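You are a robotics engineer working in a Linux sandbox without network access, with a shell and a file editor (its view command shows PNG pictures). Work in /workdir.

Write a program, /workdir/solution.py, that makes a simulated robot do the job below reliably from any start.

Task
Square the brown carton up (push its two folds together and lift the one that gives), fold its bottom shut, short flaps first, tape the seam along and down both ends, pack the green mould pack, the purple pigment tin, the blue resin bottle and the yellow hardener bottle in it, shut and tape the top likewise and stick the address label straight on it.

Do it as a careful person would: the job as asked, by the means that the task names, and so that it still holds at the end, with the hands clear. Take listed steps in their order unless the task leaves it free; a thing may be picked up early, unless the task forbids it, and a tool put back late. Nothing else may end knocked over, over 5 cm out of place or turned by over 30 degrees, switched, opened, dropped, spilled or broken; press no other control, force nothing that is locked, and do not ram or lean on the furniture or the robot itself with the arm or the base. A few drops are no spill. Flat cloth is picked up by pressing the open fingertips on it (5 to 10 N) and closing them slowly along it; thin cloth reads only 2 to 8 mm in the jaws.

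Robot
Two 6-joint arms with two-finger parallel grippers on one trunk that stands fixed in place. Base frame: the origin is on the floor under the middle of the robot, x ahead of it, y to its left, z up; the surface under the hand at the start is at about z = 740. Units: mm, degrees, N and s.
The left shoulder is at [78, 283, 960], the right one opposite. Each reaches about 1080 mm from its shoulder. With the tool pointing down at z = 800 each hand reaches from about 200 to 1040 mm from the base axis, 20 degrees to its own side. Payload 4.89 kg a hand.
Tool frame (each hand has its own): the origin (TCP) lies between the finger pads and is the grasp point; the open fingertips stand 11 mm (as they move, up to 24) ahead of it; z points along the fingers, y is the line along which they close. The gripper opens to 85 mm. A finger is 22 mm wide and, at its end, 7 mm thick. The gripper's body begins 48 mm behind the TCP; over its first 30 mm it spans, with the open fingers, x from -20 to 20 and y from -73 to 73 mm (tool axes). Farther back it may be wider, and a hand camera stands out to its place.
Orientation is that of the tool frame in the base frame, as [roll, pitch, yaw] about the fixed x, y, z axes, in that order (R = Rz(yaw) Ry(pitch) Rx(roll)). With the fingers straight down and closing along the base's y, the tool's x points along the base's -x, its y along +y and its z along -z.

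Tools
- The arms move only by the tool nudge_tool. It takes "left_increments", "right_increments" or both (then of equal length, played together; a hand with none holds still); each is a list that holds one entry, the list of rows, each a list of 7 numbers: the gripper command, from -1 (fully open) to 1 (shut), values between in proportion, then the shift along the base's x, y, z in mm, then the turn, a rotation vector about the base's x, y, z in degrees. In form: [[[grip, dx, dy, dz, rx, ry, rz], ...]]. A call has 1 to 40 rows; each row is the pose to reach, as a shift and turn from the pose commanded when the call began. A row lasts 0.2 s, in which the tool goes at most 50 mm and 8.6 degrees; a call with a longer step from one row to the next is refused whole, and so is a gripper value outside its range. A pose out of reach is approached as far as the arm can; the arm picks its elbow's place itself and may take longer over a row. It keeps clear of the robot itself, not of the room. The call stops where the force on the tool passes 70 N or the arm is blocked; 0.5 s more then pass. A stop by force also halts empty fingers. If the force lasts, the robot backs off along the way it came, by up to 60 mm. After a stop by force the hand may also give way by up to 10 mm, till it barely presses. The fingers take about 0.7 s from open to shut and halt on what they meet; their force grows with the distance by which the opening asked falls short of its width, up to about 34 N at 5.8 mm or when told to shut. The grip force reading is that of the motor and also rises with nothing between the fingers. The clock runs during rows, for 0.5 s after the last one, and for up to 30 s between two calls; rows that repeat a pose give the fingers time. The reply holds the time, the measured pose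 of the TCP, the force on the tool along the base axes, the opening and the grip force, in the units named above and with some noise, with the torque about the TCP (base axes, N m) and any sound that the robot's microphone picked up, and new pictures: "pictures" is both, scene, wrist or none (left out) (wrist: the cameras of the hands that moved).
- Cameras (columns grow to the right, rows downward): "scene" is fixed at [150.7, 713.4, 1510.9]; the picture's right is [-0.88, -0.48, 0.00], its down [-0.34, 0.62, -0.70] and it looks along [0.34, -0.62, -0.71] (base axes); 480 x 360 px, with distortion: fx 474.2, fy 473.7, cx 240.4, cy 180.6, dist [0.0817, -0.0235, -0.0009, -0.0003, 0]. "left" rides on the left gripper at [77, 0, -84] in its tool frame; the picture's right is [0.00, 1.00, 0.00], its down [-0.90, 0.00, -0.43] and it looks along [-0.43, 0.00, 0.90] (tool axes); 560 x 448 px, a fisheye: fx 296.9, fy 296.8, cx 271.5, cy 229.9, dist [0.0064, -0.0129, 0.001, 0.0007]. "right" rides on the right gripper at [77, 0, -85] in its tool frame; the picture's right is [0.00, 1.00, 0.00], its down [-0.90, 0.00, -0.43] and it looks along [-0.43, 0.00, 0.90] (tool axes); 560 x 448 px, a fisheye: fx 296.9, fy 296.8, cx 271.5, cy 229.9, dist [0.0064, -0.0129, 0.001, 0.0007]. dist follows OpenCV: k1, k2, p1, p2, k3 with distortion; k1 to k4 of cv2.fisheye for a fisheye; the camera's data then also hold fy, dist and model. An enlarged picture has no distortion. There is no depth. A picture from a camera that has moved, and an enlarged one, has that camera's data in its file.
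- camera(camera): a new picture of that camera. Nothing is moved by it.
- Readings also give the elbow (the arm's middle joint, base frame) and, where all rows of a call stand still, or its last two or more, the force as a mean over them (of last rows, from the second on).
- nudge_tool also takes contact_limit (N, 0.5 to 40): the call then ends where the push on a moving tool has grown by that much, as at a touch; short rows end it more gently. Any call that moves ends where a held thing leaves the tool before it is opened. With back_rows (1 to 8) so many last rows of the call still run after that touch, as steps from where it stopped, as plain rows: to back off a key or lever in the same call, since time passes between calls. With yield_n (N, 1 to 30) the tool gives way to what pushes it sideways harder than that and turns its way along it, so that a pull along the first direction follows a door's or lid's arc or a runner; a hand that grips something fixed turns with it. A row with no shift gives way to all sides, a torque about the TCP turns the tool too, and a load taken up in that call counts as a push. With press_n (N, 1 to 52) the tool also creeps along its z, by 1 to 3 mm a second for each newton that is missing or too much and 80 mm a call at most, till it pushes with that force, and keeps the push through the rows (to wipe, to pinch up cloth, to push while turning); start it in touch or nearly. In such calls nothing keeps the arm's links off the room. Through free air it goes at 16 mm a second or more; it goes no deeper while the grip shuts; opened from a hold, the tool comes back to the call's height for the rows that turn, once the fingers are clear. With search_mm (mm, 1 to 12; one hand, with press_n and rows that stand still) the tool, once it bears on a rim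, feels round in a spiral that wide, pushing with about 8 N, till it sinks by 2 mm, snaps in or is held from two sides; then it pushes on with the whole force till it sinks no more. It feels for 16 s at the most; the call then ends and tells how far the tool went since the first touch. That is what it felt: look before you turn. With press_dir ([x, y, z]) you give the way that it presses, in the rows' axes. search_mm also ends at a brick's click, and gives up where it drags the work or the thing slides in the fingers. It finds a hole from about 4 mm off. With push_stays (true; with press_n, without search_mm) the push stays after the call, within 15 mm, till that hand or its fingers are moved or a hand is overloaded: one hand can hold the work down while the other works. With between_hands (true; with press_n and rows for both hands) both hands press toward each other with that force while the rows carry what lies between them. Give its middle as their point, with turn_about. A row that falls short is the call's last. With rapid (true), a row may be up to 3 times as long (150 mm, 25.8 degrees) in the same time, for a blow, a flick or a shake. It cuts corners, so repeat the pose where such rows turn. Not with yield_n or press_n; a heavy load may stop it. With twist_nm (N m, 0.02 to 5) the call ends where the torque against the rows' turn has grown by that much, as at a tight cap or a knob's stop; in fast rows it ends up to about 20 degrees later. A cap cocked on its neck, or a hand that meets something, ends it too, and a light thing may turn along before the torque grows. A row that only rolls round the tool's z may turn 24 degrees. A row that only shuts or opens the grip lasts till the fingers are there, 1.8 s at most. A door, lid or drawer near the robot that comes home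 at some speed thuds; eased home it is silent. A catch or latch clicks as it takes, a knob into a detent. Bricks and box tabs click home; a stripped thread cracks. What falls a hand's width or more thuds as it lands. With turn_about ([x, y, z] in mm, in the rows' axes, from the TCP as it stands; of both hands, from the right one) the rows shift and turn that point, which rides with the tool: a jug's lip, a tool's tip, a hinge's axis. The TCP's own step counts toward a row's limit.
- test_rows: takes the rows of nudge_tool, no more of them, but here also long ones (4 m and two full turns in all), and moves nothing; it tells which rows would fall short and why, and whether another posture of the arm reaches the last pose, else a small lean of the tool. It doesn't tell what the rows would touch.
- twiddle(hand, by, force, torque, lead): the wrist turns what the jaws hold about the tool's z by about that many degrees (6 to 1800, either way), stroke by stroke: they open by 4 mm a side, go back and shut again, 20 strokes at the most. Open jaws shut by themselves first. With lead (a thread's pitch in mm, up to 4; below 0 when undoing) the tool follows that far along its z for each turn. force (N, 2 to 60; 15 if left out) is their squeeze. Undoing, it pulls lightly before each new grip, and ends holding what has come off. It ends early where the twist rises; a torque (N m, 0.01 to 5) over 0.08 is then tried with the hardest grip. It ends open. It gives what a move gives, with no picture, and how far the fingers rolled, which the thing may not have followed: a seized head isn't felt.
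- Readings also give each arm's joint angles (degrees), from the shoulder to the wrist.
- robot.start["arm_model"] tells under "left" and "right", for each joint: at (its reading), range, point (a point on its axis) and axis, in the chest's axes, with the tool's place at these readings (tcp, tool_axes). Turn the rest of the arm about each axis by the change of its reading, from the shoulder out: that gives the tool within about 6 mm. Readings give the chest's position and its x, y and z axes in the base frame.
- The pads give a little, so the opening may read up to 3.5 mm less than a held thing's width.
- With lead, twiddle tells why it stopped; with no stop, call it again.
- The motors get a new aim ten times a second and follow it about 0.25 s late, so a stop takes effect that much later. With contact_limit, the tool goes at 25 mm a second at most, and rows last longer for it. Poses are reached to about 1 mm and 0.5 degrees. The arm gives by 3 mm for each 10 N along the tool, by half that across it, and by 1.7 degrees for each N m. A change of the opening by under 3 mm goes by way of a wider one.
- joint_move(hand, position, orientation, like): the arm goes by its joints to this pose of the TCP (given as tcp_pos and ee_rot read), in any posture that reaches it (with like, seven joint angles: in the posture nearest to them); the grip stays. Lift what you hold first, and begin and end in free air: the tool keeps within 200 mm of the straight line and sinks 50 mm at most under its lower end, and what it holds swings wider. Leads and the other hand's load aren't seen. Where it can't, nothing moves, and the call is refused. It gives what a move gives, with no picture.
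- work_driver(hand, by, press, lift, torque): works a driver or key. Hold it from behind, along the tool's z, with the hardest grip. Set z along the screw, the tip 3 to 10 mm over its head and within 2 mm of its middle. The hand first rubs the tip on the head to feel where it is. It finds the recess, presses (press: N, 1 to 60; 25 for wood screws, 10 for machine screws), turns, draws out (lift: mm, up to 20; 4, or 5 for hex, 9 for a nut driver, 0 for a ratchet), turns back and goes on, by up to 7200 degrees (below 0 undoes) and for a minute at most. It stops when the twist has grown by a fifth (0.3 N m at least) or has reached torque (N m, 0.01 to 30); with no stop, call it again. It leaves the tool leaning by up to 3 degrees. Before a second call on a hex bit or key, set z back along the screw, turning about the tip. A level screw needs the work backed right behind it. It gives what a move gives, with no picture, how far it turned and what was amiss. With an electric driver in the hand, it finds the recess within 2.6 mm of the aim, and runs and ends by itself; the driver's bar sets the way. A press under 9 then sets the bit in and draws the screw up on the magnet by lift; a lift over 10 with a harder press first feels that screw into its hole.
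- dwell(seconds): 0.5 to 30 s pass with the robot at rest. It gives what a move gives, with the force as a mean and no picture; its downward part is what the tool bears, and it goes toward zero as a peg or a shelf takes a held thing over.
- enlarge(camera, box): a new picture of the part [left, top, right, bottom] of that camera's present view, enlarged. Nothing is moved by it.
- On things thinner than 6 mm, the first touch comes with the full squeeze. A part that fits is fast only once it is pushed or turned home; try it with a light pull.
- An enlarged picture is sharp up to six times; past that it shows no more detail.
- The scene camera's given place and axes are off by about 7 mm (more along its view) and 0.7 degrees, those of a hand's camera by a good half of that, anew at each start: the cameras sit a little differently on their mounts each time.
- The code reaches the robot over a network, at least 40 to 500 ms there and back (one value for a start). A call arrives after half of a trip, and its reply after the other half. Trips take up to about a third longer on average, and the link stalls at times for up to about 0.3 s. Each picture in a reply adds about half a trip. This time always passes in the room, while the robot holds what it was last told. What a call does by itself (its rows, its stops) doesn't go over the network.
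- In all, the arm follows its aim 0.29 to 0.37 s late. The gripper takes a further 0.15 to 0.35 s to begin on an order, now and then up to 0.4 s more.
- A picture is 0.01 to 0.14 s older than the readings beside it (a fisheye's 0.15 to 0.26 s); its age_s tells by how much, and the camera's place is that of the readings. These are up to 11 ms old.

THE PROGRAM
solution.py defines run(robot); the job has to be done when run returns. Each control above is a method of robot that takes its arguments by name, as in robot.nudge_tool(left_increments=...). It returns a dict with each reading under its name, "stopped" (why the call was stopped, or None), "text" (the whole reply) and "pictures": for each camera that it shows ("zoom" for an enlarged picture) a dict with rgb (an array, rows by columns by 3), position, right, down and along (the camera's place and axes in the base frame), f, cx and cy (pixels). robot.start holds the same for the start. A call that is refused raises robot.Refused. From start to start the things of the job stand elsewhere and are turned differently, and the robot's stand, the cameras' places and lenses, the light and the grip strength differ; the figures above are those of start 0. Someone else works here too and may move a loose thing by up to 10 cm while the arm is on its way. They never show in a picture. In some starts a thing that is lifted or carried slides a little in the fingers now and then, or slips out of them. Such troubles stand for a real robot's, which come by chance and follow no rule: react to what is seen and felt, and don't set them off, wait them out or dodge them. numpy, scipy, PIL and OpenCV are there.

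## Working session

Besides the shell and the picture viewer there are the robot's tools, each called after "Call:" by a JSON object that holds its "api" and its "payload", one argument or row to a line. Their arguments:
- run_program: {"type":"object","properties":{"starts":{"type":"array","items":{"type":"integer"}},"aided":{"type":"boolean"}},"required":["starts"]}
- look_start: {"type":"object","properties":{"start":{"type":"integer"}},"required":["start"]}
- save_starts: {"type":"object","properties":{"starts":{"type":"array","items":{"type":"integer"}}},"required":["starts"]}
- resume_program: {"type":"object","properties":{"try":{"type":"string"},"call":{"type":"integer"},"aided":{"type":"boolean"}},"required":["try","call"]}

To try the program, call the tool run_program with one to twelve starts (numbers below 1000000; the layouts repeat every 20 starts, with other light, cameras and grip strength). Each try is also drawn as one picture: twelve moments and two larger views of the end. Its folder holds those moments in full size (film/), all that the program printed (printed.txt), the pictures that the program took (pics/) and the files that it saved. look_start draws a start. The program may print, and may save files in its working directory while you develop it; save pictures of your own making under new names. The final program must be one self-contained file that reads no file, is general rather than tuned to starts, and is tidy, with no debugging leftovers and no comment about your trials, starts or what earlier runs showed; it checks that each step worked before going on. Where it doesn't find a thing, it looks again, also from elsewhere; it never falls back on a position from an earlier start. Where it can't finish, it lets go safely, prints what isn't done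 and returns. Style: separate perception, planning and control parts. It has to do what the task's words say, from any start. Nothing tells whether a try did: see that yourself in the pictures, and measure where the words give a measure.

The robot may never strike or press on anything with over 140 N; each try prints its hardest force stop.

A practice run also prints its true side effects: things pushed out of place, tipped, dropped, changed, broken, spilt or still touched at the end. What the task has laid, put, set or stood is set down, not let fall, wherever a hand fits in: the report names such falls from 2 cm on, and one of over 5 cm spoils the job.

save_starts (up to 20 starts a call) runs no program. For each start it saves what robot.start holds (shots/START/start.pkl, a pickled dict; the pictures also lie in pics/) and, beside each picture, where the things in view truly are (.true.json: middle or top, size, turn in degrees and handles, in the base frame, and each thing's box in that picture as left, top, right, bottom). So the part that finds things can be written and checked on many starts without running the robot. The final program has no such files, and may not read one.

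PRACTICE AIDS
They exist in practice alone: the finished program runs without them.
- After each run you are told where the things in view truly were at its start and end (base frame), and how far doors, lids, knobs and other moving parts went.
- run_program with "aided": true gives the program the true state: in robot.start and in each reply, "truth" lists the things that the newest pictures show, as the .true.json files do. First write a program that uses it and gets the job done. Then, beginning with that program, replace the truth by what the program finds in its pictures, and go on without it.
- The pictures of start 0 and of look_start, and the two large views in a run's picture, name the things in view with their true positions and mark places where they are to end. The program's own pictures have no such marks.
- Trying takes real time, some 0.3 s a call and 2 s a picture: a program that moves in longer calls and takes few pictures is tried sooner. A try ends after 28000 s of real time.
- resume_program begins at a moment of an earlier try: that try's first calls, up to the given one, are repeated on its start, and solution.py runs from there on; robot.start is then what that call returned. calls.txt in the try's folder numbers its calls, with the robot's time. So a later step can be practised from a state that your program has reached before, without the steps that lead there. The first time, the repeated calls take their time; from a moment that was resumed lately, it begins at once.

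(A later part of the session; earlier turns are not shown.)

```bash
cd /workdir && sed -n 420,776p plan.py
```

```text
                                 np.interp(angle, *(((60, 120), (15, 10)) if short else ((-40, 0), (42, 30)))), opening, gap)
                       for angle in angles] for hand, wall in walls.items()}

    def raised(stage, up, out):
        return {hand: [path[0] + up * Z + out * carton.wall(walls[hand]).R[:, 0]] for hand, path in stage.items()}

    middle, last, rest = (100, 160, 65) if short else (45, 93, 25)
    first = min(first, rest)
    beside = poses([first], 14)
    return Motion({hand: opening for hand in HANDS}, above=raised(beside, 70, 0 if short else 40), beside=beside,
                  fold=poses([*np.arange(first, middle, 14), middle]), crease=poses(np.linspace(middle, last, 6)[1:]),
                  back=poses(np.linspace(last, rest, 7)[1:]), away=raised(poses([rest]), 100, 40 if short else 70))


def plan_folding(carton, kind, obstacles):
    return roomiest((folding(carton, left) for left in ((0, 2) if kind == SHORT else (1,))), obstacles)


def splaying(carton):
    """Both hands bend the long flaps outward, out of the way of the packing."""
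    def poses(angles, gap=0, rise=0):
        def pose(angle):
            R, inward = leaning(15), vec(-cos(angle), 0, sin(angle))
            return fingertip(Z * (HINGE[LONG] + rise) + 48 * vec(sin(angle), 0, cos(angle)) + inward * (gap + 11 * abs(inward @ R[:, 0])), R, 60)
        return {hand: [carton.wall(wall) @ pose(angle) for angle in angles] for hand, wall in zip(HANDS, (1, 3))}

    return Motion({hand: 60 for hand in HANDS}, above=poses([0], 12, 50), inside=poses([0], 12), bend=poses([0, 15, 30, 45, 60, 75, 90, 100, 110]),
                  back=poses([90, 75, 60]), clear=poses([50], 10), away=poses([50], 10, 80))


# ================================================================ planning: taping

FAR_TILT, NEAR_TILTS, CUT_TILTS = -5, (58, 56, 54), (50, 44, 38, 33, 28)


def gun_pose(carton, x, z, tilt):
    """The gun with its roller on the seam's line, ready to roll toward -x."""
    R = rz(-90) @ ry(90) @ rz(tilt)
    return carton.frame @ Frame(vec(x, 0, z) - R @ ROLLER, R)


def tape_route(first, last):
    """Stations of the roller: x, z, the gun's tilt, the slope of the surface's normal from upright, the force.

    The gun's tilt goes from `first` at the far end to `last` at the near end."""
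    wall, top = END + ROLLER_RADIUS, TOP + ROLLER_RADIUS

    def along(xs):
        return [(x, top, np.interp(x, (-80, -40, 0, 40, 88), (last, 42, 25, 10, first)), 0, np.interp(x, (-80, -20), (5.5, 9))) for x in xs]

    return dict(near=[(wall + 30, 60, first, 90, 0), (wall + 15, -2, first, 90, 0)],
                up=[(wall, z, first, 90, 4.5) for z in (-2, 10, 22, 34)],
                corner=[(wall, TOP - 6, first, 90, 4.5)] + [(END + 12 * sin(a), TOP + 12 * cos(a), first, a, 4) for a in (90, 60, 30, 0)],
                held=along((88, 72, 56, 40)), free=along((24, 8, -8, -24, -42, -60, -78)), edge=along((-92,)),
                hop=[(x, z, last, 0, 0) for x, z in ((-104, top), (-112, 58), (-116, 46), (-116, 33))],
                down=[(-wall, z, last, -90, 5) for z in (33, 24, 15, 6, -3)],
                cut=[(-wall, -3, tilt, -90, 3.5) for tilt in CUT_TILTS],
                off=[(-wall - 30, -3, 45, -90, 0), (-wall - 40, 70, 45, -90, 0)])


def holding(carton, x, pitch, yaw):
    """The left hand's poses, with its openings, as it comes down on both long flaps and shuts them."""
    return [(carton.frame @ fingertip(vec(x, 0, z), ry(pitch) @ rz(yaw) @ DOWN, opening), opening)
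            for z, opening in ((135, 85), (85, 85), (78, 70), (68, 56), (58, 44), (49, 44))]


def plan_taping(carton, grip, obstacles):
    """The gun's motion, and the left hand's holds at the near and at the far end while it rolls."""
    loads = {"right": carried(grip.inverse(), GUN_BALLS)}

    def gun(route, *stages):
        return [gun_pose(carton, *station[:3]) @ grip for stage in stages for station in route[stage][::2] + route[stage][-1:]]

    def with_hold(path, x, pitch, yaw):
        hold = holding(carton, x, pitch, yaw)
        motion = Motion({"left": 70, "right": 22}, loads, roll={"left": [hold[0][0]] + [hold[-1][0]] * len(path), "right": path[:1] + path})
        motion.hold = hold
        return motion

    def best_hold(path, x, pitches):
        return roomiest((with_hold(path, x, pitch, yaw) for yaw in (0, 180) for pitch in pitches), obstacles)

    def ending(tilt):
        route = tape_route(FAR_TILT, tilt)
        motion = best_hold(gun(route, "off", "cut", "down", "hop", "edge"), 60, (0, 10, -10))
        motion.route = route
        return motion

    last = best_of(map(ending, NEAR_TILTS), lambda motion: motion.margin, 15)[0]
    return Series([best_hold(gun(last.route, "near", "up", "corner", "held"), -55, (-10, -20, 0)),
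                   roomiest([Motion({"right": 22}, loads, roll={"right": gun(last.route, "free")})], obstacles), last])


def pivoting(gun, grip, angles):
    """Tool poses that keep the grip's orientation while the gun pivots in the jaws with its head on the table."""
    tip = vec(141, -18, -GUN_HEIGHT)
    return [Frame(gun @ (tip + ry(angle) @ (HANDLE - tip)), grip.R) for angle in angles]


def plan_gun_pick(gun, obstacles):
    """The right hand takes the handle with its camera toward the head; the jaws may turn the gun a little."""
    def picking(tilt, skew):
        grip = gun @ Frame(HANDLE, rz(skew) @ leaning(-tilt))
        turned = gun @ Frame(HANDLE, rz(skew)) - gun.R @ rz(skew) @ HANDLE
        inward, pivot = unit((COLUMN["right"] - grip.p) * (1, 1, 0)), pivoting(turned, grip, np.linspace(0, 32 - tilt, 3)[1:])
        motion = Motion({"right": 60}, down={"right": [grip + 130 * Z + 15 * inward, grip + 45 * Z, grip]},
                        pivot={"right": [*pivot, pivot[-1] + 55 * Z]}, up={"right": [grip + 190 * Z + 40 * inward]})
        motion.hand, motion.tilt, motion.grip, motion.gun = "right", tilt, grip, turned
        motion.freight = np.vstack([carried(turned + rise * Z, GUN_BALLS) for rise in (0, 40)]) if skew else motion.freight
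        return motion

    straight = roomiest((picking(tilt, 0) for tilt in (15, 22, 28, 8)), obstacles)
    if straight.ease >= TIGHT and straight.margin > 3:
        return straight
    return roomiest((picking(tilt, skew) for skew in (0, -7, 7, -14, 14, -20, 20) for tilt in (15, 22, 28)), obstacles, 12)


# ================================================================ planning: goods and label


# Grips of the goods: the fingers' tilt from the item's axis, the slope from upright along which they come near,
# and their shift along the item as a share of its height.
STANDING_GRIPS = ((3, 0), (20, 20), (-20, 20), (35, 35), (-35, 35), (40, 75), (-40, 75))
RAISING_GRIPS = ((50, 15), (-40, 15))
LYING_GRIPS = [(side * tilt, slope, shift) for shift in (0, -0.36, 0.2) for side in (1, -1)
               for tilt, slope in ((90, 0), (70, 0), (110, 0), (130, 40), (145, 65), (35, 65))]


def goods_grip(item, tilt):
    deeper = item.width * np.interp(abs(tilt), (35, 40, 90), (0, 0.125, 0.25))
    return fingertip(Z * (item.height - item.depth + 3), rz(90) @ leaning(-tilt), item.width) @ Frame(deeper * Z)


def picking(item, foot, hand, tilt, slope, shift=0):
    """The way to an item that is to be taken or set down."""
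    grip = goods_grip(item, tilt) + shift * item.height * Z
    pose = foot @ grip
    out = unit(-pose.R[:, 2] * (1, 1, 0))
    near = 45 * (out * sin(slope) + Z * cos(slope))
    far = near + (85 + 50 * (foot.p[2] > TABLE + 1)) * (out * sin(slope / 2) + Z * cos(slope / 2))
    motion = Motion({hand: item.width + 16}, down={hand: [pose + far, pose + near, pose]})
    motion.hand, motion.grip, motion.foot, motion.tilt, motion.manner = hand, grip, foot, tilt, (hand, tilt, slope, shift)
    motion.freight = np.vstack([item.balls(foot + rise) for rise in (near / 2, near, (near + far) / 2)])
    return motion


def plan_pick(item, foot, grips, obstacles, hands=HANDS):
    def twist(option):
        pose = foot.turned(option[1]) @ goods_grip(item, 0)
        return abs(joints_for(option[0], pose.p, pose.R)[5]) + 400 * (option[0] == "left")

    options = sorted(itertools.product(hands, range(0, 360, 15 if stands(foot) and not item.square else 90)), key=twist)
    return roomiest((picking(item, foot.turned(yaw), hand, *grip) for grip in grips for hand, yaw in options
                     if stands(foot) or foot.turned(yaw).R[2, 1] * np.sign(grip[0]) < -0.9), obstacles)


def plan_packing_pick(item, foot, obstacles):
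    return plan_pick(item, foot, [(item.tilt, item.tilt - 3)], obstacles)


def plan_parking_pick(item, foot, obstacles, hands=HANDS):
    """Any grip of a standing item; of a lying one, if there is room, a grip in which it can be stood up."""
    pick = plan_pick(item, foot, STANDING_GRIPS if stands(foot) else RAISING_GRIPS, obstacles, hands)
    return pick if stands(foot) or pick.margin > 3 else plan_pick(item, foot, LYING_GRIPS, obstacles, hands)


def plan_put(item, bench, hand, yaws=(0, 180)):
    """The way of a held item to the free place in the carton that is nearest to its own."""
    carton, obstacles = bench.carton, bench.obstacles()
    packed = [other.block(foot) for other, foot in bench.goods.items() if other is not item and bench.inside(other)]
    swept = np.sqrt(FLAP ** 2 - (HINGE[SHORT] - FLOOR - item.height) ** 2) if not item.lean else 5
    limit = vec(HALF[SHORT] - swept, HALF[LONG] - 0.5) - item.width / 2

    def putting(x, y, yaw):
        lean = np.sign(x) * item.lean * (abs(x) > 30)
        edge = -np.sign(lean) * item.width / 2 * X
        feet = [carton.frame @ Frame(vec(x * part, y * part, FLOOR + z) + edge, ry(-lean)) @ Frame(-edge, rz(yaw))
                for z, part in ((185, 0.6), (88, 0.85), (0, 1))]
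        motion = Motion({hand: item.width + 10}, down={hand: [foot @ goods_grip(item, item.tilt) for foot in feet]})
        motion.hand, motion.yaw, motion.foot = hand, yaw, carton.frame @ Frame((x, y, FLOOR - 1), rz(yaw))
        return motion

    def room(motion):
        free = balls_to(item.balls(motion.foot), packed)
        return min(free, motion.room(obstacles) + 2) if free > 0 else free - 10

    steps = (0, -3, 3, -6, 6, *range(-132, 133, 12))
    places = sorted({tuple(np.clip(vec(x, y) + item.place, -limit, limit)) for x in steps for y in steps}, key=lambda place: norm(vec(*place) - item.place))
    return best_of((putting(*place, yaw) for place in places for yaw in yaws), room, 4, 40)[0]


def plan_parking(item, pick, bench, spot, busy):
    """The way down to a free place for an item, clear of some motions and good for taking it from there."""
    obstacles, low = bench.obstacles(item), busy.balls
    carton = upright(spot, SPLAYED)
    later, low = bench.obstacles(item, "carton") + [carton.hull()], low[low[:, 2] - low[:, 3] < TABLE + 140]
    here = (*item.middle(pick.foot)[:2], pick.foot.yaw)
    start = on_table(*here) if abs(pick.tilt) < 60 else item.lying(*here).turned(180 * (pick.tilt < 0))

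    def room(place):
        block = item.block(place)
        if not bench.supports(block.corners()):
            return -np.inf
        free = min(0.5 * balls_to(low, [block]), balls_to(item.balls(place), obstacles + later[-1:]) - 15)
        if free > 3:
            free = min(free, picking(item, place, *pick.manner).room(obstacles))
        if free > 3 and stands(place):
            return min(free, picking(item, place, pick.hand, item.tilt, 0).room(later))
        return min(free, plan_pick(item, place, RAISING_GRIPS, obstacles).margin) if free > 3 else free

    moves = itertools.product(range(-400, 401, 20), range(-400, 401, 20), (0, 90, -90, 180))
    moves = sorted(moves, key=lambda move: np.hypot(*move[:2]) + abs(move[2]))
    place, margin = best_of((moved(start, move) for move in moves), room, 18, 4000)
    require(margin > 3, f"there is no room to move the {item} aside")
    return picking(item, place, *pick.manner)


def pinching(slope, roll):
    """Fingers along +x and sloping down, closing across a sheet."""
    return ry(slope - 90) @ rz(roll) @ DOWN


def plan_peeling(label, obstacles):
    """The right hand pinches the label's free end and draws it off the feeder.

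    The fingers point at the line about which that end bends up, and draw back as they shut, so as not to push on its edge."""
    def peeling(slope, roll):
        def pinch(opening):
            R, gap = pinching(slope, roll), np.sqrt(LABEL_PART ** 2 - opening ** 2 / 4) - PINCH - opening / 30
            return label @ fingertip(vec(LABEL_PART - 50, 0, LABEL_HEIGHT) - gap * R[:, 2], R, opening)

        openings, back = np.linspace(2 * LABEL_PART * sin(slope) + 8, 0, 7), -label.R[:, 0]
        poses = list(map(pinch, openings))
        motion = Motion({"right": openings[0]}, near={"right": [poses[0] + 45 * back + 62 * Z, poses[0] + 40 * back]}, pinch={"right": poses},
                        draw={"right": [poses[-1] + 65 * back + 3 * Z]}, up={"right": [poses[-1] + 75 * back + 125 * Z]})
        motion.roll, motion.steps = roll, list(zip(poses, openings))
        return motion

    return roomiest((peeling(slope, roll) for slope in (25, 30, 35, 40) for roll in (90, -90)), obstacles)


DABS = [(10, 180), (0, 180), (10, 0), (20, 180)]  # pitch and yaw of the fingers that press the label on


def label_place(carton, side):
    return carton.frame @ Frame((0, 33 * side, TOP))


def dab(place, x, z, pitch, yaw):
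    return place @ fingertip(vec(x, 0, z), ry(pitch) @ rz(yaw) @ DOWN, 20)


def plan_labelling(carton, roll, obstacles, seat=Frame()):
    """The right hand lays the label down from its far end; the left one holds it and the carton while the right lets go."""
    def labelling(side, slope, *lean):
        place, overhang = label_place(carton, side), LABEL_PART - PINCH

        def lay(x, z):
            tool = place @ fingertip(vec(x, 0, z) - overhang * vec(cos(slope), 0, -sin(slope)), pinching(slope, roll), 0)
            return pinched_label(tool) @ (pinched_label(tool) @ seat).inverse() @ tool

        arc = [lay(50 - 66 * cos(angle), 66 * sin(angle)) for angle in (46, 38, 25, 12, 4, 1)]
        out = [arc[-1] + place.R @ vec(x, 0, z) for x, z in ((-13, 2), (-26, 4), (-36, 30), (-46, 64))]
        aside = dab(place, 60, 150, *lean) + place.R[:, 1] * 100
        motion = Motion({"left": 20, "right": 16}, lay={"left": [aside] * 7, "right": [lay(0, 110), *arc]},
                        press={"left": [dab(place, 17, z, *lean) for z in (70, 8)], "right": arc[-1:] * 2},
                        out={"left": [dab(place, 17, 0, *lean)] * len(out), "right": out})
        motion.side = side
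        return motion

    return roomiest((labelling(side, slope, *lean) for side in (-1, 1) for slope in (32, 38) for lean in DABS), obstacles)


def plan_smoothing(carton, side, obstacles):
    """The left hand presses each part of the label on."""
    def smoothing(*lean):
        place = label_place(carton, side)
        return Motion({"left": 20}, above={"left": [dab(place, 0, 130, *lean)]},
                      dabs={"left": [dab(place, x * LABEL_PART, 8, *lean) for x in (1, 0, -1)]})

    return roomiest(itertools.starmap(smoothing, DABS), obstacles)


# ================================================================ planning: the work spot


def bottom_up(spot, upper=OPEN):
    return Carton(spot, upper).set_down()


def upright(spot, upper=OPEN):
    return Carton(spot, upper, SHUT).set_down()


def closing_steps(bench, carton):
    """Planners for the motions that shut and tape the carton's upper end."""
    folded = carton.changed(upper=FOLDED).blocks()
    return [lambda *without: plan_taping(carton, USUAL_GRIP, bench.obstacles("carton", "gun", *without)),
            lambda *without: plan_gun_pick(bench.gun, bench.obstacles("carton", "gun", *without) + folded),
            lambda *without: plan_folding(carton, SHORT, bench.obstacles("carton", *without)),
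            lambda *without: plan_folding(carton, LONG, bench.obstacles("carton", *without))]


def steps_before_packing(bench, bottom_spot, top_spot):
    return [lambda *without: plan_turning_over(bottom_up(bottom_spot, SHUT), top_spot, bench.obstacles("carton", *without)),
            lambda *without: roomiest([splaying(upright(top_spot))], bench.obstacles("carton", *without)),
            *closing_steps(bench, bottom_up(bottom_spot))]


def steps_at_top_spot(bench, spot):
    return [*closing_steps(bench, upright(spot, SPLAYED)), *steps_before_packing(bench, spot, spot)[:2],
            lambda *without: plan_peeling(bench.label, bench.obstacles("carton", "label", *without) + upright(spot, SHUT).blocks()),
            lambda *without: plan_labelling(upright(spot), 90, bench.obstacles("carton", "label", *without))]


def plan_spot(bench, steps_at, wish):
    """A place on the table near a wished one that has room for some steps, and few goods in the way."""
    order, best = list(range(len(steps_at(wish)))), 0

    def room(spot):
        nonlocal best
        steps, margin = steps_at(spot), np.inf
        for k in list(order):
            margin = min(margin, steps[k](*GOODS).margin)
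            if margin <= best + 0.5:
                order.insert(0, order.pop(order.index(k)))
                return -np.inf
        best = margin
        return margin

    def cost(spot):
        zone = Block(spot @ Frame(10 * X), (290, 290, 100), 40)
        crowd = sum(zone.distance(foot.p) < item.width / 2 for item, foot in bench.goods.items())
        return norm(spot.p - wish.p) + 2.5 * abs(spot.yaw - wish.yaw) + 60 * crowd

    obstacles, outline = bench.obstacles("carton", *GOODS), Block(Frame((0, 0, 50)), (220, 170, 100)).balls(5)
    spots = [on_table(x, y, yaw) for x in range(390, 700, 25) for y in range(-95, 230, 25) for yaw in range(-45, 46, 15)]
    spots = (spot for spot in sorted(spots, key=cost)
             if bench.supports(spot @ patch((-100, 100), (-70, 70))) and balls_to(carried(spot, outline), obstacles) > 0)
    spot, margin = best_of(itertools.islice(spots, 400), room, 14, 200)
    require(margin > 2, "there is no room on the table to work on the carton")
    return spot


def plan_spots(bench):
    """Where the carton's bottom is shut, and where it is packed and its top is shut."""
    top_spot = plan_spot(bench, lambda spot: steps_at_top_spot(bench, spot), on_table(515, 30))
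    return plan_spot(bench, lambda spot: steps_before_packing(bench, spot, top_spot), top_spot), top_spot


def plan_making_up(bench, flat, spot):
    """The motions that bring the flat carton to its place, square it and stand it on the work spot."""
    planners = [lambda *without: plan_squaring(flat, bench.obstacles("carton", *without)),
                lambda *without: plan_standing_up(squared(flat), spot, bench.obstacles("carton", *without))]
    if flat is not bench.flat:
        planners.append(lambda *without: plan_drag(bench.flat, flat, bench.obstacles("carton", *without)))
    return Series(map(sparing, planners))
```

```bash
cd /workdir && sed -n 1,410p work.py
```

```text
from eyes import *
from plan import *

# ================================================================ control: the arms


class Lost(Failed):
    """What a hand held has left it."""


class Arms:
    """Keeps track of what both hands were told and of what they hold, and moves them."""

    def __init__(self, robot):
        self.robot, self.reply = robot, robot.start
        self.aim = {hand: self.pose(hand) for hand in HANDS}
        self.openings, self.loads, self.held, self.heard = {hand: 85.0 for hand in HANDS}, {}, {}, ""

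    def pose(self, hand):
        return tool_pose(self.reply, hand)

    def force(self, hand):
        return vec(*self.reply.get(hand + "_mean force", self.reply[hand + "_ft_force"]))

    def width(self, hand):
        return self.reply[hand + "_opening"]

    def free(self):
        return [hand for hand in HANDS if hand not in self.loads]

    def row(self, hand, pose):
        aim = self.aim[hand]
        grip = np.clip(1 - self.openings[hand] / 42.5, -1, 1)
        return [float(value) for value in (grip, *(pose.p - aim.p), *rotvec(pose.R @ aim.R.T))]

    def follow(self, paths, speed=200.0, spin=38.0, hold=0, openings=None, **options):
        """Goes through waypoints and stands still for `hold` rows. Returns why the robot stopped early, or None."""
        def rows_through(paths):
            dense = densify({hand: [self.aim[hand], *path] for hand, path in paths.items()}, speed * 0.2, spin * 0.2)
            return {hand: path[1:] for hand, path in dense.items()}

        self.openings.update(openings or {})
        rows = rows_through({hand: path + path[-1:] * hold for hand, path in paths.items()})
        while any(rows.values()):
            increments = {hand + "_increments": [[self.row(hand, pose) for pose in path[:40]]] for hand, path in rows.items()}
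            self.reply = self.robot.nudge_tool(**increments, **options)
            self.heard += self.reply.get("heard") or ""
            stop = self.reply["stopped"] or ("out of reach" if "out of reach" in self.reply["text"] else None)
            self.aim.update({hand: self.pose(hand) if stop else path[:40][-1] for hand, path in rows.items()})
            left = re.search(r"row (\d+) \((\w+) hand\): the held thing left", stop or "")
            for hand in list(self.loads):
                if left and left[2] == hand or self.width(hand) < self.held[hand] - 12:
                    del self.loads[hand]
                    raise Lost(f"it slipped out of the {hand} hand")
            if stop and not left:
                return stop
            rows = rows_through({hand: path[int(left[1]) - 1:] for hand, path in rows.items()}) if left else {hand: path[40:] for hand, path in rows.items()}
        return None

    def move(self, paths, **options):
        """As follow, where nothing should stop the hands."""
        stop = self.follow(paths, **options)
        require(not stop, f"a move was stopped ({stop})")

    def shift(self, hand, by, **options):
        self.move({hand: [self.aim[hand] + by]}, **options)

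    def touch(self, hand, by, limit=3):
        """Moves slowly until the hand meets something."""
        require(self.follow({hand: [self.aim[hand] + by]}, speed=15, contact_limit=limit), "a hand met nothing where it should")

    def press(self, hand, force):
        """Sets the force with which a hand that rests on something bears down."""
        for _ in range(4):
            missing = force - self.force(hand)[2]
            if abs(missing) < 2.5:
                break
            self.shift(hand, -np.clip(0.3 * missing, -3, 3) * Z, hold=3)

    def grip(self, hand, opening):
        self.move({hand: [self.aim[hand]]}, openings={hand: opening}, hold=3)

    def take(self, hand, balls):
        """Notes that a shut hand holds a thing of some shape."""
        self.loads[hand], self.held[hand] = balls, self.width(hand)

    def release(self, hand, opening):
        del self.loads[hand]
        self.grip(hand, opening)

    def lower(self, hand, rest):
        """Lowers a hand until what it holds is borne: at about the pose expected, or else twice at the same height."""
        for _ in range(6):
            before = self.aim[hand].p[2]
            if not self.follow({hand: [rest - 12 * Z]}, speed=15, contact_limit=3) or self.aim[hand].p[2] < rest.p[2] + 5 or before - self.aim[hand].p[2] < 3:
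                break

    def rise(self, hands, height):
        self.follow({hand: [self.aim[hand] + max(height - self.aim[hand].p[2], 0) * Z] for hand in hands}, contact_limit=15)

    def let_go(self):
        """Sets down what the hands still hold, and lifts them clear."""
        for hand in list(self.loads):
            with contextlib.suppress(Lost):
                self.lower(hand, Frame((*self.aim[hand].p[:2], TABLE + 20), self.aim[hand].R))
                self.release(hand, self.width(hand) + 30)
        self.rise(HANDS, 1060)

    def wait(self, seconds):
        self.reply = self.robot.dwell(seconds=seconds)

    def settle(self, hands, **options):
        """Lets hands come to rest, and draws the record of the free ones' aims toward where they are."""
        self.move({hand: [self.aim[hand]] for hand in hands}, **options)
        for hand in set(hands) & set(self.free()):
            aim, pose = self.aim[hand], self.pose(hand)
            self.aim[hand] = aim.toward(pose, 1.0 if aim.apart(pose)[0] > 6 else 0.4)
        return self.reply

    def travel(self, goals, obstacles, openings=None):
        """Brings hands to poses through free air; after a stop, from higher up and one at a time."""
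        openings = {hand: width for hand, width in (openings or {}).items() if hand not in self.loads}
        widths = {hand: min(85, max(self.width(hand), openings.get(hand, 0))) for hand in HANDS}
        for attempt in range(3):
            due = {hand: goal for hand, goal in goals.items() if max(goal.apart(self.aim[hand])) > 0.01}
            ways = plan_trip(self.aim, due, widths, self.loads, obstacles, attempt == 0) if due else []
            if not any(self.follow(way, speed=240, spin=42, openings={hand: openings[hand] for hand in way if hand in openings}) for way in ways):
                return
            self.rise(due, max(self.aim[hand].p[2] for hand in due) + 40)
        raise Failed("the hands are stopped on their way")

    def go_to(self, motion, obstacles):
        """Brings hands to the start of a motion, and an idle one out of its way."""
        self.travel({hand: motion.start.get(hand) or plan_rest(hand, self.aim[hand], motion, obstacles) for hand in HANDS}, obstacles, motion.openings)


class Roller:
    """Rolls the held gun over the carton with set forces, allowing for the give of the arm and of the jaws."""

    TWIST = 4.3e-5  # radians for each N mm

    def __init__(self, arms, carton, grip):
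        self.arms, self.carton, self.grip, self.offset = arms, carton, grip, np.zeros(3)

    def give(self, pose, force):
        gun = pose @ self.grip.inverse()
        lever, along, total = gun @ ROLLER - pose.p, pose.R[:, 2], force + GUN_WEIGHT
        torque = np.cross(lever, force) + np.cross(gun @ ROLL - pose.p, GUN_WEIGHT)
        return 0.15 * (total + dot(total, along) * along) + self.TWIST * np.cross(torque, lever)

    def normal(self, slope):
        return self.carton.frame.R @ vec(sin(slope), 0, cos(slope))

    def pose(self, x, z, tilt, slope, force):
        pose = gun_pose(self.carton, x, z, tilt) @ self.grip + self.offset
        return pose - self.give(pose, force * self.normal(slope))

    def roll(self, stations, hold=0):
        self.arms.move({"right": [self.pose(*station) for station in stations]}, speed=25, spin=20, hold=hold)

    def bear(self, station, tolerance):
        """Rolls to a station and corrects the course until the force is within the tolerance."""
        normal, wanted = self.normal(station[3]), station[4]
        for _ in range(6):
            self.roll([station], hold=3)
            pose, excess = self.arms.aim["right"], dot(self.arms.force("right") - GUN_WEIGHT, normal) - wanted
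            self.offset = np.clip(self.offset + normal * excess * dot(self.give(pose, normal) - self.give(pose, 0 * normal), normal), -25, 25)
            if abs(excess) < tolerance * wanted:
                break

    def run_over(self, stations):
        for k, station in enumerate(stations):
            self.bear(station, 0.6 if k else 0.3)

    def cut(self, stations):
        """Tips the gun until its blade is heard to part the tape."""
        self.arms.heard = ""
        for station in stations + [(*station[:4], 2 * station[4]) for station in stations[1:]]:
            self.roll([station], hold=3)
            if "snap" in self.arms.heard:
                break


# ================================================================ control: looking about

BEARINGS = {"left": 55, "right": -125}, {"left": 125, "right": -55}, {"left": 90, "right": -90}
OVERHEAD = [Block(Frame((800, 0, TABLE)), (700, 2000, 540))]


class Lookout:
    """Takes the hands' cameras to where they see things, and keeps the bench up to date."""

    def __init__(self, arms):
        self.arms, self.cameras, self.bench = arms, Cameras(), None

    def snap(self, hands, masking_loads=True):
        return self.cameras.pictures(self.arms.settle(hands, pictures="wrist"), self.arms.loads if masking_loads else {})

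    def survey(self):
        arms, replies = self.arms, [self.arms.reply]
        arms.move({hand: [Frame((*pose.p[:2], 1130), pose.R)] for hand, pose in arms.aim.items()})
        for shift in (vec(0, 0, 0), vec(-50, 60, 30)):
            for station in plan_survey(shift):
                arms.travel(station, OVERHEAD)
                replies.append(arms.settle(HANDS, pictures="wrist"))
            self.bench, missing = find_bench(self.cameras.learn(replies))
            if not missing:
                return self.bench
        raise Failed("no picture shows the " + " or the ".join(missing))

    def take_looks(self, looks):
        pictures = []
        for look in joined(looks):
            self.arms.go_to(look, self.bench.obstacles())
            pictures += self.snap(look.start)
            self.refresh(pictures)
        return pictures

    def search(self, target, find, name):
        """Looks at a point with the free hands, from one pair of sides after another, until `find` has a result."""
        for bearings in BEARINGS:
            pictures = self.take_looks([plan_look(hand, target, bearings[hand], self.bench.obstacles()) for hand in self.arms.free()])
            found = find(pictures) if pictures else None
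            if found is not None:
                return found
        raise Failed(f"no picture shows the {name}")

    def refresh(self, pictures):
        """Notes goods that have been moved."""
        for item in self.bench.movable():
            foot = self.bench.goods[item]
            found = find_item(pictures, item, around(foot.p, 120)) if stands(foot) else None
            if found is not None and norm(found.p - foot.p) > 8:
                self.bench.goods[item] = found

    def find(self, thing, pictures):
        """The pose that pictures show for a thing near its known place, or None."""
        bench, window = self.bench, around(self.bench.pose(thing).p, 120)
        if thing == "gun":
            return find_gun(pictures, window, bench.gun.yaw + np.arange(-60, 61, 6))
        if thing == "label":
            return find_label(pictures, window, bench.label.yaw + np.arange(-30, 31, 6))
        if thing in GOODS:
            return refind_item(pictures, thing, bench.goods[thing])
        if bench.carton is None:
            return find_flat(pictures, window)
        carton, score = place_carton(pictures, bench.carton, 24, 9)
        if score < CARTON_SEEN:
            carton, score = place_carton(pictures, place_carton(pictures, bench.carton, 120, 36)[0], 12, 4)
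        return carton.frame if score >= CARTON_SEEN else None

    def find_anywhere(self, thing, pictures):
        """As find, but what can be dropped may have fallen over, turned round or rolled away."""
        window = around(self.bench.pose(thing).p, 280)
        if thing in GOODS:
            return find_fallen(pictures, thing, window, self.bench.floors)
        return find_gun(pictures, window) if thing == "gun" else self.find(thing, pictures)

    def locate(self, thing):
        self.bench.put(thing, self.search(self.bench.pose(thing).p, lambda pictures: self.find_anywhere(thing, pictures), thing))

    def shift_seen(self, thing, pictures):
        """How far from its known place pictures show a thing; if that is little, it becomes its known place."""
        known, found = self.bench.pose(thing), self.find(thing, pictures)
        shift = np.inf if found is None else norm(found.p - known.p)
        if shift < 12:
            self.bench.put(thing, found)
        return shift

    def in_place(self, thing, hands):
        """Whether a thing is still in its place, as seen from where the hands are."""
        found = self.find(thing, self.snap(hands))
        return found is not None and norm(found.p - self.bench.pose(thing).p) < 6

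    def look_inside(self, hand):
        """Finds the open carton and the goods packed in it from where a hand is. Returns the goods that it does not see in their places."""
        pictures = self.snap([hand])
        frame = self.find("carton", pictures)
        if frame is None:
            self.locate("carton")
        else:
            self.bench.put("carton", frame)
        return [item for item in GOODS if item in self.bench.packed and self.shift_seen(item, pictures) >= 12]

    def taped(self):
        """Whether there is tape all along the seam and down its two ends."""
        bench = self.bench
        pictures = self.take_looks(plan_end_looks(bench.carton, bench.obstacles()))

        def find(more):
            frame = self.find("carton", more)
            if frame is not None:
                bench.put("carton", frame)
                pictures.extend(more)
                shares = find_tape(pictures, bench.carton)
                return False if any(share < 0.8 for share in shares if share is not None) else None if None in shares else True

        return self.search(bench.carton.frame.p, find, "tape on the carton")

    def label_slant(self, side):
        """The angle between the seam and the label that is stuck beside it."""
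        def find(pictures):
            frame = self.find("carton", pictures)
            if frame is None:
                return None
            label = find_stuck_label(pictures, label_place(self.bench.carton.changed(frame=frame), side))
            return label and abs(wrap(label.yaw - frame.yaw, 180))

        return self.search(self.bench.carton.frame.p, find, "label on the carton")

    def gauge(self, carton):
        """Finds the carton that has just been let go in about some pose, and how far from square it is."""
        def find(pictures):
            found, score = find_skew(pictures, carton, 24 if carton.lies else 0)
            return found if score >= CARTON_SEEN else None

        self.bench.put_carton(carton)
        self.bench.put_carton(self.search(carton.frame.p, find, "carton"))
        return abs(self.bench.carton.skew)

    def inspect(self, upper, walls):
        """Finds the standing carton and the angles of the flaps that were just moved."""
        def find(pictures):
            carton = self.bench.carton
            for _ in range(2):
                carton, score = place_carton(pictures, find_flaps(pictures, carton, walls), 15, 6)
            return carton if score >= CARTON_SEEN else None

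        self.bench.carton = self.bench.carton.changed(upper=upper)
        self.bench.carton = self.search(self.bench.carton.frame.p, find, "carton")
        return self.bench.carton.upper[list(walls)]


# ================================================================ control: the job


class Job:
    def __init__(self, robot):
        self.arms = Arms(robot)
        self.lookout = Lookout(self.arms)
        self.bench = self.bottom_spot = self.top_spot = self.busy = None

    def steps(self):
        return [("find the things", self.prepare), ("square the carton up", self.square), ("stand it bottom up", self.stand_up),
                ("fold its bottom shut", self.shut), ("tape its bottom", self.tape), ("turn it over", self.turn_over), ("open its top wide", self.splay),
                *((f"pack the {item}", functools.partial(self.pack, GOODS[:k + 1])) for k, item in enumerate(GOODS)),
                ("fold its top shut", self.shut), ("tape its top", self.tape), ("stick the label on", self.label)]

    def prepare(self):
        bench = self.bench = self.lookout.survey()
        self.bottom_spot, self.top_spot = plan_spots(bench)
        self.busy = Series(map(sparing, steps_before_packing(bench, self.bottom_spot, self.top_spot)))
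        self.busy.append(plan_making_up(bench, plan_flat_place(bench), self.bottom_spot))
        self.clear(self.busy)
        obstacles = bench.obstacles("carton", *GOODS) + upright(self.top_spot, SPLAYED).blocks()
        for item in GOODS:
            if plan_packing_pick(item, bench.goods[item], obstacles).margin < TIGHT:
                self.park(item, self.busy)

    # ---------------------------------------------------------------- coming near

    def go_to(self, motion):
        self.arms.go_to(motion, self.bench.obstacles())

    def make_room(self, thing, planner, *leaving, then=None):
        """Plans a motion on a thing. Empty hands first move the carton and the goods that leave no room for it.

        `then` plans what is done to the carton with the thing in the hand, which needs room as well."""
        bench, empty = self.bench, not self.arms.loads

        def planned(planner, *things):
            return sparing(lambda *without: planner(bench.obstacles(*things, *(bench.movable(*leaving) if without and empty else ()))))

        def plans():
            return Series([planned(planner, thing)] + ([planned(then, thing, "carton")] if then else []))

        series = plans()
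        goal = plan_shift(bench, lambda: plans().margin) if series.margin <= 0 and empty and bench.carton else None
        if goal:
            self.carry(goal)
            series = plans()
        require(series.margin > -SLACK, f"there is no room for the hands at the {thing}")
        if empty:
            self.clear(series, thing, *leaving)
        return series[0]

    def approach(self, thing, planner, *leaving, prepare=lambda: None, then=None):
        """Makes room for a motion on a thing and goes to its start; again if the thing has been moved meanwhile."""
        for _ in range(4):
            prepare()
            motion = self.make_room(thing, planner, *leaving, then=then)
            self.go_to(motion)
            known = self.bench.pose(thing)
            if self.lookout.in_place(thing, motion.start):
                return motion
            self.lookout.locate(thing)
            if norm(self.bench.pose(thing).p - known.p) < 3:
                self.go_to(motion)
                return motion
        raise Failed(f"the {thing} does not stay in its place")

    def grasp(self, thing, planner, width, *leaving, then=None):
        """Shuts a hand on a thing of some width; after a miss, looks for it and tries again. Returns the motion."""
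        arms, doubted = self.arms, False
        for _ in range(5):
            pick = self.approach(thing, planner, *leaving, then=then)
            hand, known = pick.hand, self.bench.pose(thing)
            above, near, grasp = pick["down"][hand]
            if not arms.follow({hand: [near]}, hold=1) and (doubted or self.lookout.in_place(thing, [hand])):
                if not arms.follow({hand: [grasp]}, contact_limit=6):
```

```bash
cd /workdir && sed -n 410,816p work.py
```

```text
                if not arms.follow({hand: [grasp]}, contact_limit=6):
                    arms.grip(hand, 0)
                    if abs(arms.width(hand) - width + 0.5) < 4:
                        return pick
                    arms.grip(hand, pick.openings[hand])
            arms.move({hand: [near, above]}, speed=150)
            self.lookout.locate(thing)
            doubted = norm(self.bench.pose(thing).p - known.p) < 3
        raise Failed(f"the fingers get no hold on the {thing}")

    def clear(self, plan, *leaving):
        """Moves aside the goods that stand in the way of a plan."""
        for item in self.bench.movable(*leaving):
            if balls_to(plan.balls, [item.block(self.bench.goods[item])]) < 8:
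                self.park(item, Series([plan, self.busy]), *leaving)

    # ---------------------------------------------------------------- goods

    def set_down(self, item, put):
        """Lowers a held item and lets go of it, unless it meets something high above its place. Returns whether it did."""
        arms, hand = self.arms, put.hand
        above, near, place = put["down"][hand]
        arms.move({hand: [near]}, speed=120)
        arms.follow({hand: [place + 14 * Z]}, speed=25, contact_limit=3)
        arms.lower(hand, place)
        if arms.aim[hand].p[2] > place.p[2] + 22:
            arms.move({hand: [near, above]}, speed=100)
            return False
        arms.release(hand, item.width + 10)
        arms.move({hand: [arms.aim[hand] @ Frame(-(item.depth + 8) * Z), above]})
        self.bench.goods[item] = put.foot
        return True

    def transfer(self, item, pick, aim):
        """Lifts a grasped item and sets it down in the way that `aim` leads to. Returns False, and where it fell, if it slips."""
        arms, bench, hand = self.arms, self.bench, pick.hand
        arms.take(hand, carried(pick.grip.inverse(), item.block(Frame()).balls()))
        bench.taken.add(item)
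        try:
            arms.move({hand: pick["down"][hand][1::-1]}, speed=150)
            require(any(self.set_down(item, aim()) for _ in range(3)), f"something is in the way of the {item}")
            return True
        except Lost:
            bench.goods[item] = on_table(*arms.aim[hand].p[:2])
            arms.rise([hand], 960)
            self.lookout.locate(item)
            return False
        finally:
            bench.taken.remove(item)

    def park(self, item, busy, *leaving):
        """Stands an item on the table, out of the way of some motions."""
        bench = self.bench

        def aim():
            self.go_to(put)
            return put

        for _ in range(5):
            pick = self.grasp(item, lambda obstacles: plan_parking_pick(item, bench.goods[item], obstacles), item.width, item, *leaving)
            put = plan_parking(item, pick, bench, self.top_spot, busy)
            if self.transfer(item, pick, aim):
                if self.lookout.shift_seen(item, self.lookout.snap([pick.hand])) >= 12 or pick.tilt not in dict(STANDING_GRIPS):
                    self.lookout.locate(item)
                if stands(bench.goods[item]):
                    return
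        raise Failed(f"the {item} cannot be stood aside")

    def stow(self, item):
        """Puts an item that stands within reach into the carton, and checks on all that is in it."""
        bench, lookout = self.bench, self.lookout
        pick = self.grasp(item, lambda obstacles: plan_packing_pick(item, bench.goods[item], obstacles), item.width, item)

        def aim():
            for _ in range(3):
                put = plan_put(item, bench, pick.hand)
                self.go_to(put)
                lookout.look_inside(pick.hand)
                better = plan_put(item, bench, pick.hand, [put.yaw])
                if max(better.start[pick.hand].apart(self.arms.aim[pick.hand])) < 15:
                    return better
            raise Failed("the carton does not stay in its place")

        if self.transfer(item, pick, aim):
            bench.packed.add(item)
        else:
            self.go_to(plan_put(item, bench, pick.hand))
        for other in lookout.look_inside(pick.hand):
            known = bench.goods[other]
            lookout.locate(other)
            if not stands(bench.goods[other]) or norm(bench.goods[other].p - known.p) > 15:
                bench.packed.remove(other)

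    def pack(self, goods):
        """Sees to it that some goods are in the carton, upright and in their places as far as the fingers can reach them."""
        bench = self.bench
        for _ in range(10):
            item = next((item for item in goods if item not in bench.packed), None)
            if item is None:
                bench.taken.update(GOODS if len(goods) == len(GOODS) else ())
                return
            foot, obstacles = bench.goods[item], bench.obstacles(item, *bench.movable())
            if stands(foot) and plan_packing_pick(item, foot, obstacles).margin > 3:
                self.stow(item)
            elif bench.inside(item) and plan_parking_pick(item, foot, obstacles).margin <= 0:
                bench.packed.add(item)
            else:
                self.park(item, self.busy)
        raise Failed(f"the {item} does not come to stand in the carton")

    # ---------------------------------------------------------------- making up the carton

    def drag(self, place):
        arms, bench = self.arms, self.bench
        motion = self.approach("carton", lambda obstacles: plan_drag(bench.flat, place, obstacles))
        hand = motion.hand
        arms.move(motion["down"])
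        if arms.follow({hand: [arms.aim[hand] - 18 * Z]}, speed=15, contact_limit=3):
            arms.press(hand, 10)
            arms.move({hand: [Frame((*pose.p[:2], arms.aim[hand].p[2]), pose.R) for pose in motion["slide"][hand]]}, speed=50, spin=15, hold=1)
            bench.flat = place
        arms.shift(hand, 110 * Z)
        self.lookout.locate("carton")

    def make_room_for_squaring(self):
        """Slides the flat carton to where both hands can work on it."""
        for enough in (8, 5, 3, 1):
            place = plan_flat_place(self.bench, enough)
            if max(place.apart(self.bench.flat)) < 1:
                break
            self.drag(place)

    def start_opening(self, motion):
        """Squeezes the folds and begins to lift one. Returns the squeeze that remains: a flat that opens gives way."""
        arms = self.arms
        if arms.follow(motion["down"], speed=100) or arms.follow({hand: path[:1] for hand, path in motion["squeeze"].items()}, contact_limit=8):
            return 0.0
        for stage, speed in (("squeeze", 25), ("open", 40)):
            if arms.follow(motion[stage], speed=speed, hold=2):
                return np.inf
        return norm((arms.force("left") - arms.force("right"))[:2]) / 2

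    def square(self):
        arms, bench, height = self.arms, self.bench, 0.0
        for _ in range(5):
            motion = self.approach("carton", lambda obstacles: plan_squaring(bench.flat, obstacles, height), prepare=self.make_room_for_squaring)
            squeeze, known = self.start_opening(motion), bench.flat
            if 2.5 < squeeze < 11:
                break
            arms.move({hand: [arms.aim[hand].toward(path[-1], 0.8), path[-1], path[0]] for hand, path in motion["down"].items()}, speed=50)
            self.lookout.locate("carton")
            height += 0 if norm(bench.flat.p - known.p) > 40 else 2 if squeeze > 3 else -1.5
        else:
            raise Failed("the flat carton does not open")
        arms.move(motion["rise"], speed=70, spin=20)
        arms.move(motion["hand_over"], speed=150)
        arms.move(motion["over"], speed=50)
        arms.follow({motion.lifter: motion["press"][motion.lifter]}, speed=25, contact_limit=8)
        arms.wait(4)
        arms.move(motion["back"], speed=70)
        require(self.lookout.gauge(squared(bench.flat)) < 20, "the carton does not stay square")

    def carry(self, goal):
        """Takes the carton between both hands and sets it down in a new pose."""
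        arms, bench = self.arms, self.bench
        motion = self.approach("carton", lambda obstacles: plan_carry(bench.carton, goal, obstacles))
        arms.move(motion["near"])
        arms.move(motion["squeeze"], speed=40, hold=3)
        axis = unit(arms.aim["left"].p - arms.aim["right"].p)
        for _ in range(4):
            missing = 12 - dot(arms.force("left") - arms.force("right"), axis) / 2
            if abs(missing) < 3.5:
                break
            arms.move({hand: [arms.aim[hand] - SIDE[hand] * np.clip(0.25 * missing, -2, 2) * axis] for hand in HANDS}, hold=3)
        require(abs(missing) < 6, "the hands get no hold on the carton")
        nips = {hand: path[0].inverse() @ arms.aim[hand] for hand, path in motion["squeeze"].items()}
        stop = arms.follow({hand: [pose @ nips[hand] for pose in path] for hand, path in motion["carry"].items()}, speed=120, spin=28, hold=1)
        arms.follow({hand: [pose - (250 if stop else 11) * Z] for hand, pose in arms.aim.items()}, speed=15, contact_limit=2.5)
        axis = unit(arms.aim["left"].p - arms.aim["right"].p)
        arms.move({hand: [pose + 20 * SIDE[hand] * axis] for hand, pose in arms.aim.items()}, speed=60)
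        require(not stop, f"the carton met something ({stop})")
        arms.move(motion["away"])
        require(self.lookout.gauge(goal) < 25, "the carton does not stay square")

    def carry_through(self, planner):
        series = sparing(lambda *without: planner(self.bench.carton, self.bench.obstacles("carton", *without)))
        require(series.margin > -SLACK, "there is no room to turn the carton")
        self.clear(series)
        for motion in series:
            self.carry(motion.goal)

    def stand_up(self):
        self.carry_through(lambda carton, obstacles: plan_standing_up(carton, self.bottom_spot, obstacles))
        self.bench.carton = self.bench.carton.forward()
        self.busy.pop()

    def turn_over(self):
        self.carry_through(lambda carton, obstacles: plan_turning_over(carton, self.top_spot, obstacles))
        self.bench.carton = self.bench.carton.reversed().forward()
        self.busy = Series([splaying(self.bench.carton)])

    def fold(self, kind, force):
        """Folds a pair of flaps in, with some force at most. Returns the angles to which they spring back."""
        arms, bench = self.arms, self.bench
        motion = self.approach("carton", lambda obstacles: plan_folding(bench.carton, kind, obstacles))
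        arms.move(motion["beside"])
        jammed = arms.follow(motion["fold"], speed=50, **({"contact_limit": force} if kind == LONG else {}))
        if not jammed:
            arms.follow(motion["crease"], speed=25, contact_limit=force)
            arms.wait(10)
            start = np.argmin([norm(pose.p - arms.aim["left"].p) for pose in motion["back"]["left"]])
            arms.move({hand: path[start:] for hand, path in motion["back"].items()}, speed=70)
        arms.move(motion["away"])
        return self.lookout.inspect(bench.carton.with_flaps(kind, 86 if kind == SHORT else 10 if jammed else 40).upper, (kind, kind + 2))

    def shut(self):
        """Folds the short flaps and then the long ones; harder if they do not stay."""
        for short, long in ((6, 14), (12, 24), (16, 34)):
            if self.bench.carton.upper[LONG::2].max() < 15 and self.fold(SHORT, short).min() < 78 and short < 16:
                continue
            if self.fold(LONG, long).min() >= 27:
                return
        raise Failed("the flaps do not stay folded")

    def splay(self):
        arms, bench = self.arms, self.bench
        motion = self.approach("carton", lambda obstacles: roomiest([splaying(bench.carton)], obstacles))
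        arms.move(motion["inside"])
        arms.move(motion["bend"], speed=50, hold=4)
        for name in ("back", "clear", "away"):
            arms.move(motion[name], speed=100)
        require(self.lookout.inspect(SPLAYED, (1, 3)).max() < -30, "the long flaps do not stay open")

    # ---------------------------------------------------------------- taping

    def lift_gun(self, pick):
        """Lifts the handle in a soft grip, in which the gun swings down until it rests against the hand."""
        arms = self.arms
        arms.grip("right", arms.width("right") - 5.8 * 21 / max(arms.reply["right_grasp_force"], 10))
        arms.take("right", carried(USUAL_GRIP.inverse(), GUN_BALLS))
        self.bench.taken.add("gun")
        arms.move(pick["pivot"], speed=80, hold=4)
        arms.grip("right", 0)
        arms.move(pick["up"], speed=80, hold=2)

    def gun_grip(self):
        grip = find_grip(self.lookout.snap(["right"])[0], self.arms.pose("right"))
        require(grip is not None, "the gun does not sit right in the hand")
        self.arms.loads["right"] = carried(grip.inverse(), GUN_BALLS)
        return grip

    def return_gun(self, pick):
        arms, bench = self.arms, self.bench
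        self.go_to(Motion({"right": 22}, arms.loads, down={"right": [*pick["up"]["right"], pick.grip]}))
        droop = (pick.gun @ self.gun_grip()).apart(pick.grip)[1]
        way = pivoting(pick.gun, pick.grip, np.linspace(droop + 3, 0, 4))
        arms.move({"right": [way[0] + 20 * Z]}, speed=100)
        arms.move({"right": way}, speed=50, hold=2)
        arms.release("right", 60)
        arms.move({"right": pick["down"]["right"][1::-1]})
        bench.taken.remove("gun")
        bench.gun = pick.gun

    def hold_down(self, hold):
        for pose, opening in hold[1:]:
            self.arms.move({"left": [pose]}, speed=50, openings={"left": opening}, hold=3 * (pose is hold[-1][0]))
        self.arms.press("left", 12)

    def aim_gun(self):
        """Brings the gun and the left hand over the carton. Returns their plan and how the gun sits in the hand."""
        bench, grip = self.bench, self.gun_grip()
        for _ in range(3):
            plan = self.approach("carton", lambda obstacles: plan_taping(bench.carton, grip, obstacles))
            seen = self.gun_grip()
            if max(seen.apart(grip)) < 3.5:
                return plan, grip
            grip = seen
        raise Failed("the gun does not stay still in the hand")

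    def lay_strip(self):
        """Runs one strip of tape up the far end, along the seam and down the near end. Returns whether the tape took."""
        arms, bench = self.arms, self.bench
        (first, middle, last), grip = self.aim_gun()
        roller, route = Roller(arms, bench.carton, grip), last.route
        self.hold_down(first.hold)
        arms.move({"right": [roller.pose(*route["near"][1])]})
        arms.heard = ""
        roller.run_over(route["up"])
        roller.roll(route["corner"])
        roller.run_over(route["held"][:1])
        if "rip" not in arms.heard:
            arms.move({hand: [pose + 70 * Z] for hand, pose in arms.aim.items()}, speed=60)
            return False
        bench.carton = bench.carton.changed(upper=SHUT)
        roller.run_over(route["held"][1:])
        arms.shift("left", 60 * Z)
        arms.travel({"left": plan_rest("left", arms.aim["left"], middle, bench.obstacles())}, bench.obstacles())
        roller.run_over(route["free"])
        arms.travel({"left": last.hold[3][0] + 40 * Z}, bench.obstacles(), {"left": 44})
        arms.settle(["left"])
        self.hold_down(last.hold[-3:])
        roller.roll(route["edge"] + route["hop"])
        roller.run_over(route["down"])
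        roller.cut(route["cut"])
        arms.move({"right": [roller.pose(*station) for station in route["off"]]}, speed=60)
        arms.shift("left", 70 * Z)
        return True

    def find_dropped_gun(self):
        arms, bench = self.arms, self.bench
        gun = arms.aim["right"] @ USUAL_GRIP.inverse()
        bench.gun = on_table(*gun.p[:2], gun.yaw, TABLE + GUN_HEIGHT)
        arms.let_go()
        bench.taken.remove("gun")
        self.lookout.locate("gun")

    def tape(self):
        """Takes the gun, lays a strip and puts the gun back; again if the strip is not whole or the gun slips."""
        bench, home, laid = self.bench, None, False
        for _ in range(4):
            pick = self.grasp("gun", lambda obstacles: plan_gun_pick(bench.gun, obstacles), 22,
                              then=lambda obstacles: plan_taping(bench.carton, USUAL_GRIP, obstacles))
            home = home or pick
            try:
                self.lift_gun(pick)
                laid = laid or self.lay_strip()
                self.return_gun(home)
            except Lost:
                self.find_dropped_gun()
            else:
                laid = laid and self.lookout.taped()
                if laid:
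                    return
            if not laid:
                self.lookout.inspect(bench.carton.with_flaps(LONG, 62).upper, (1, 3))
        raise Failed("the tape does not stick all along")

    # ---------------------------------------------------------------- the label

    def peel(self):
        """Draws the label off its feeder. Returns the roll with which the hand holds it."""
        arms, bench = self.arms, self.bench
        for _ in range(3):
            peel = self.approach("label", lambda obstacles: plan_peeling(bench.label, obstacles),
                                 then=lambda obstacles: plan_labelling(bench.carton, 90, obstacles))
            arms.move(peel["near"])
            for pose, opening in peel.steps:
                arms.move({"right": [pose]}, speed=50, openings={"right": opening}, hold=2)
            arms.take("right", HELD_LABEL_BALLS)
            arms.move(peel["draw"], speed=25)
            arms.move(peel["up"], speed=120)
            if self.lookout.shift_seen("label", self.lookout.snap(["right"])) > 25:
                bench.taken.add("label")
                return peel.roll
            arms.release("right", 30)
        raise Failed("the label does not come off its feeder")

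    def hold_label_over_carton(self, roll):
        """Returns the motion that lays the label down straight, however it sits in the fingers."""
        arms, bench = self.arms, self.bench
        self.approach("carton", lambda obstacles: plan_labelling(bench.carton, roll, obstacles))
        for _ in range(3):
            seat = find_held_label(self.lookout.snap(["left"], masking_loads=False)[0], arms.pose("right"))
            if seat is not None:
                lay = plan_labelling(bench.carton, roll, bench.obstacles("carton"), seat)
                self.go_to(lay)
                return lay
            arms.shift("left", bench.carton.frame.R @ vec(0, -25, 25))
        raise Failed("the label is not in the fingers")

    def lay_label(self):
        """Peels the label off and lays it on the carton. Returns on which side of the seam it lies."""
        arms = self.arms
        lay = self.hold_label_over_carton(self.peel())
        arms.move(lay["lay"], speed=40, hold=1)
        arms.move({"left": lay["press"]["left"]})
        arms.touch("left", -20 * Z, 6)
        arms.press("left", 11)
        arms.release("right", 16)
        for pose in lay["out"]["right"]:
            if norm(arms.force("right")) > 3:
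                arms.press("left", 28)
            arms.move({"right": [pose]}, speed=30, hold=3)
        arms.shift("left", 40 * Z)
        return lay.side

    def label(self):
        arms, bench, side = self.arms, self.bench, self.lay_label()
        for pose in self.approach("carton", lambda obstacles: plan_smoothing(bench.carton, side, obstacles))["dabs"]["left"]:
            arms.move({"left": [pose + 17 * Z, pose]})
            arms.touch("left", -20 * Z, 6)
            arms.shift("left", 25 * Z)
        arms.shift("left", 50 * Z)
        require(self.lookout.label_slant(side) < 8, "the label is crooked")


def run(robot):
    job = Job(robot)
    steps = job.steps()
    for k, (name, step) in enumerate(steps):
        try:
            step()
        except (Failed, robot.Refused) as trouble:
            print(f"Stopped because {trouble}. Not done: {'; '.join(name for name, _ in steps[k:])}.")
            break
    with contextlib.suppress(Failed, robot.Refused):
        job.arms.let_go()
```

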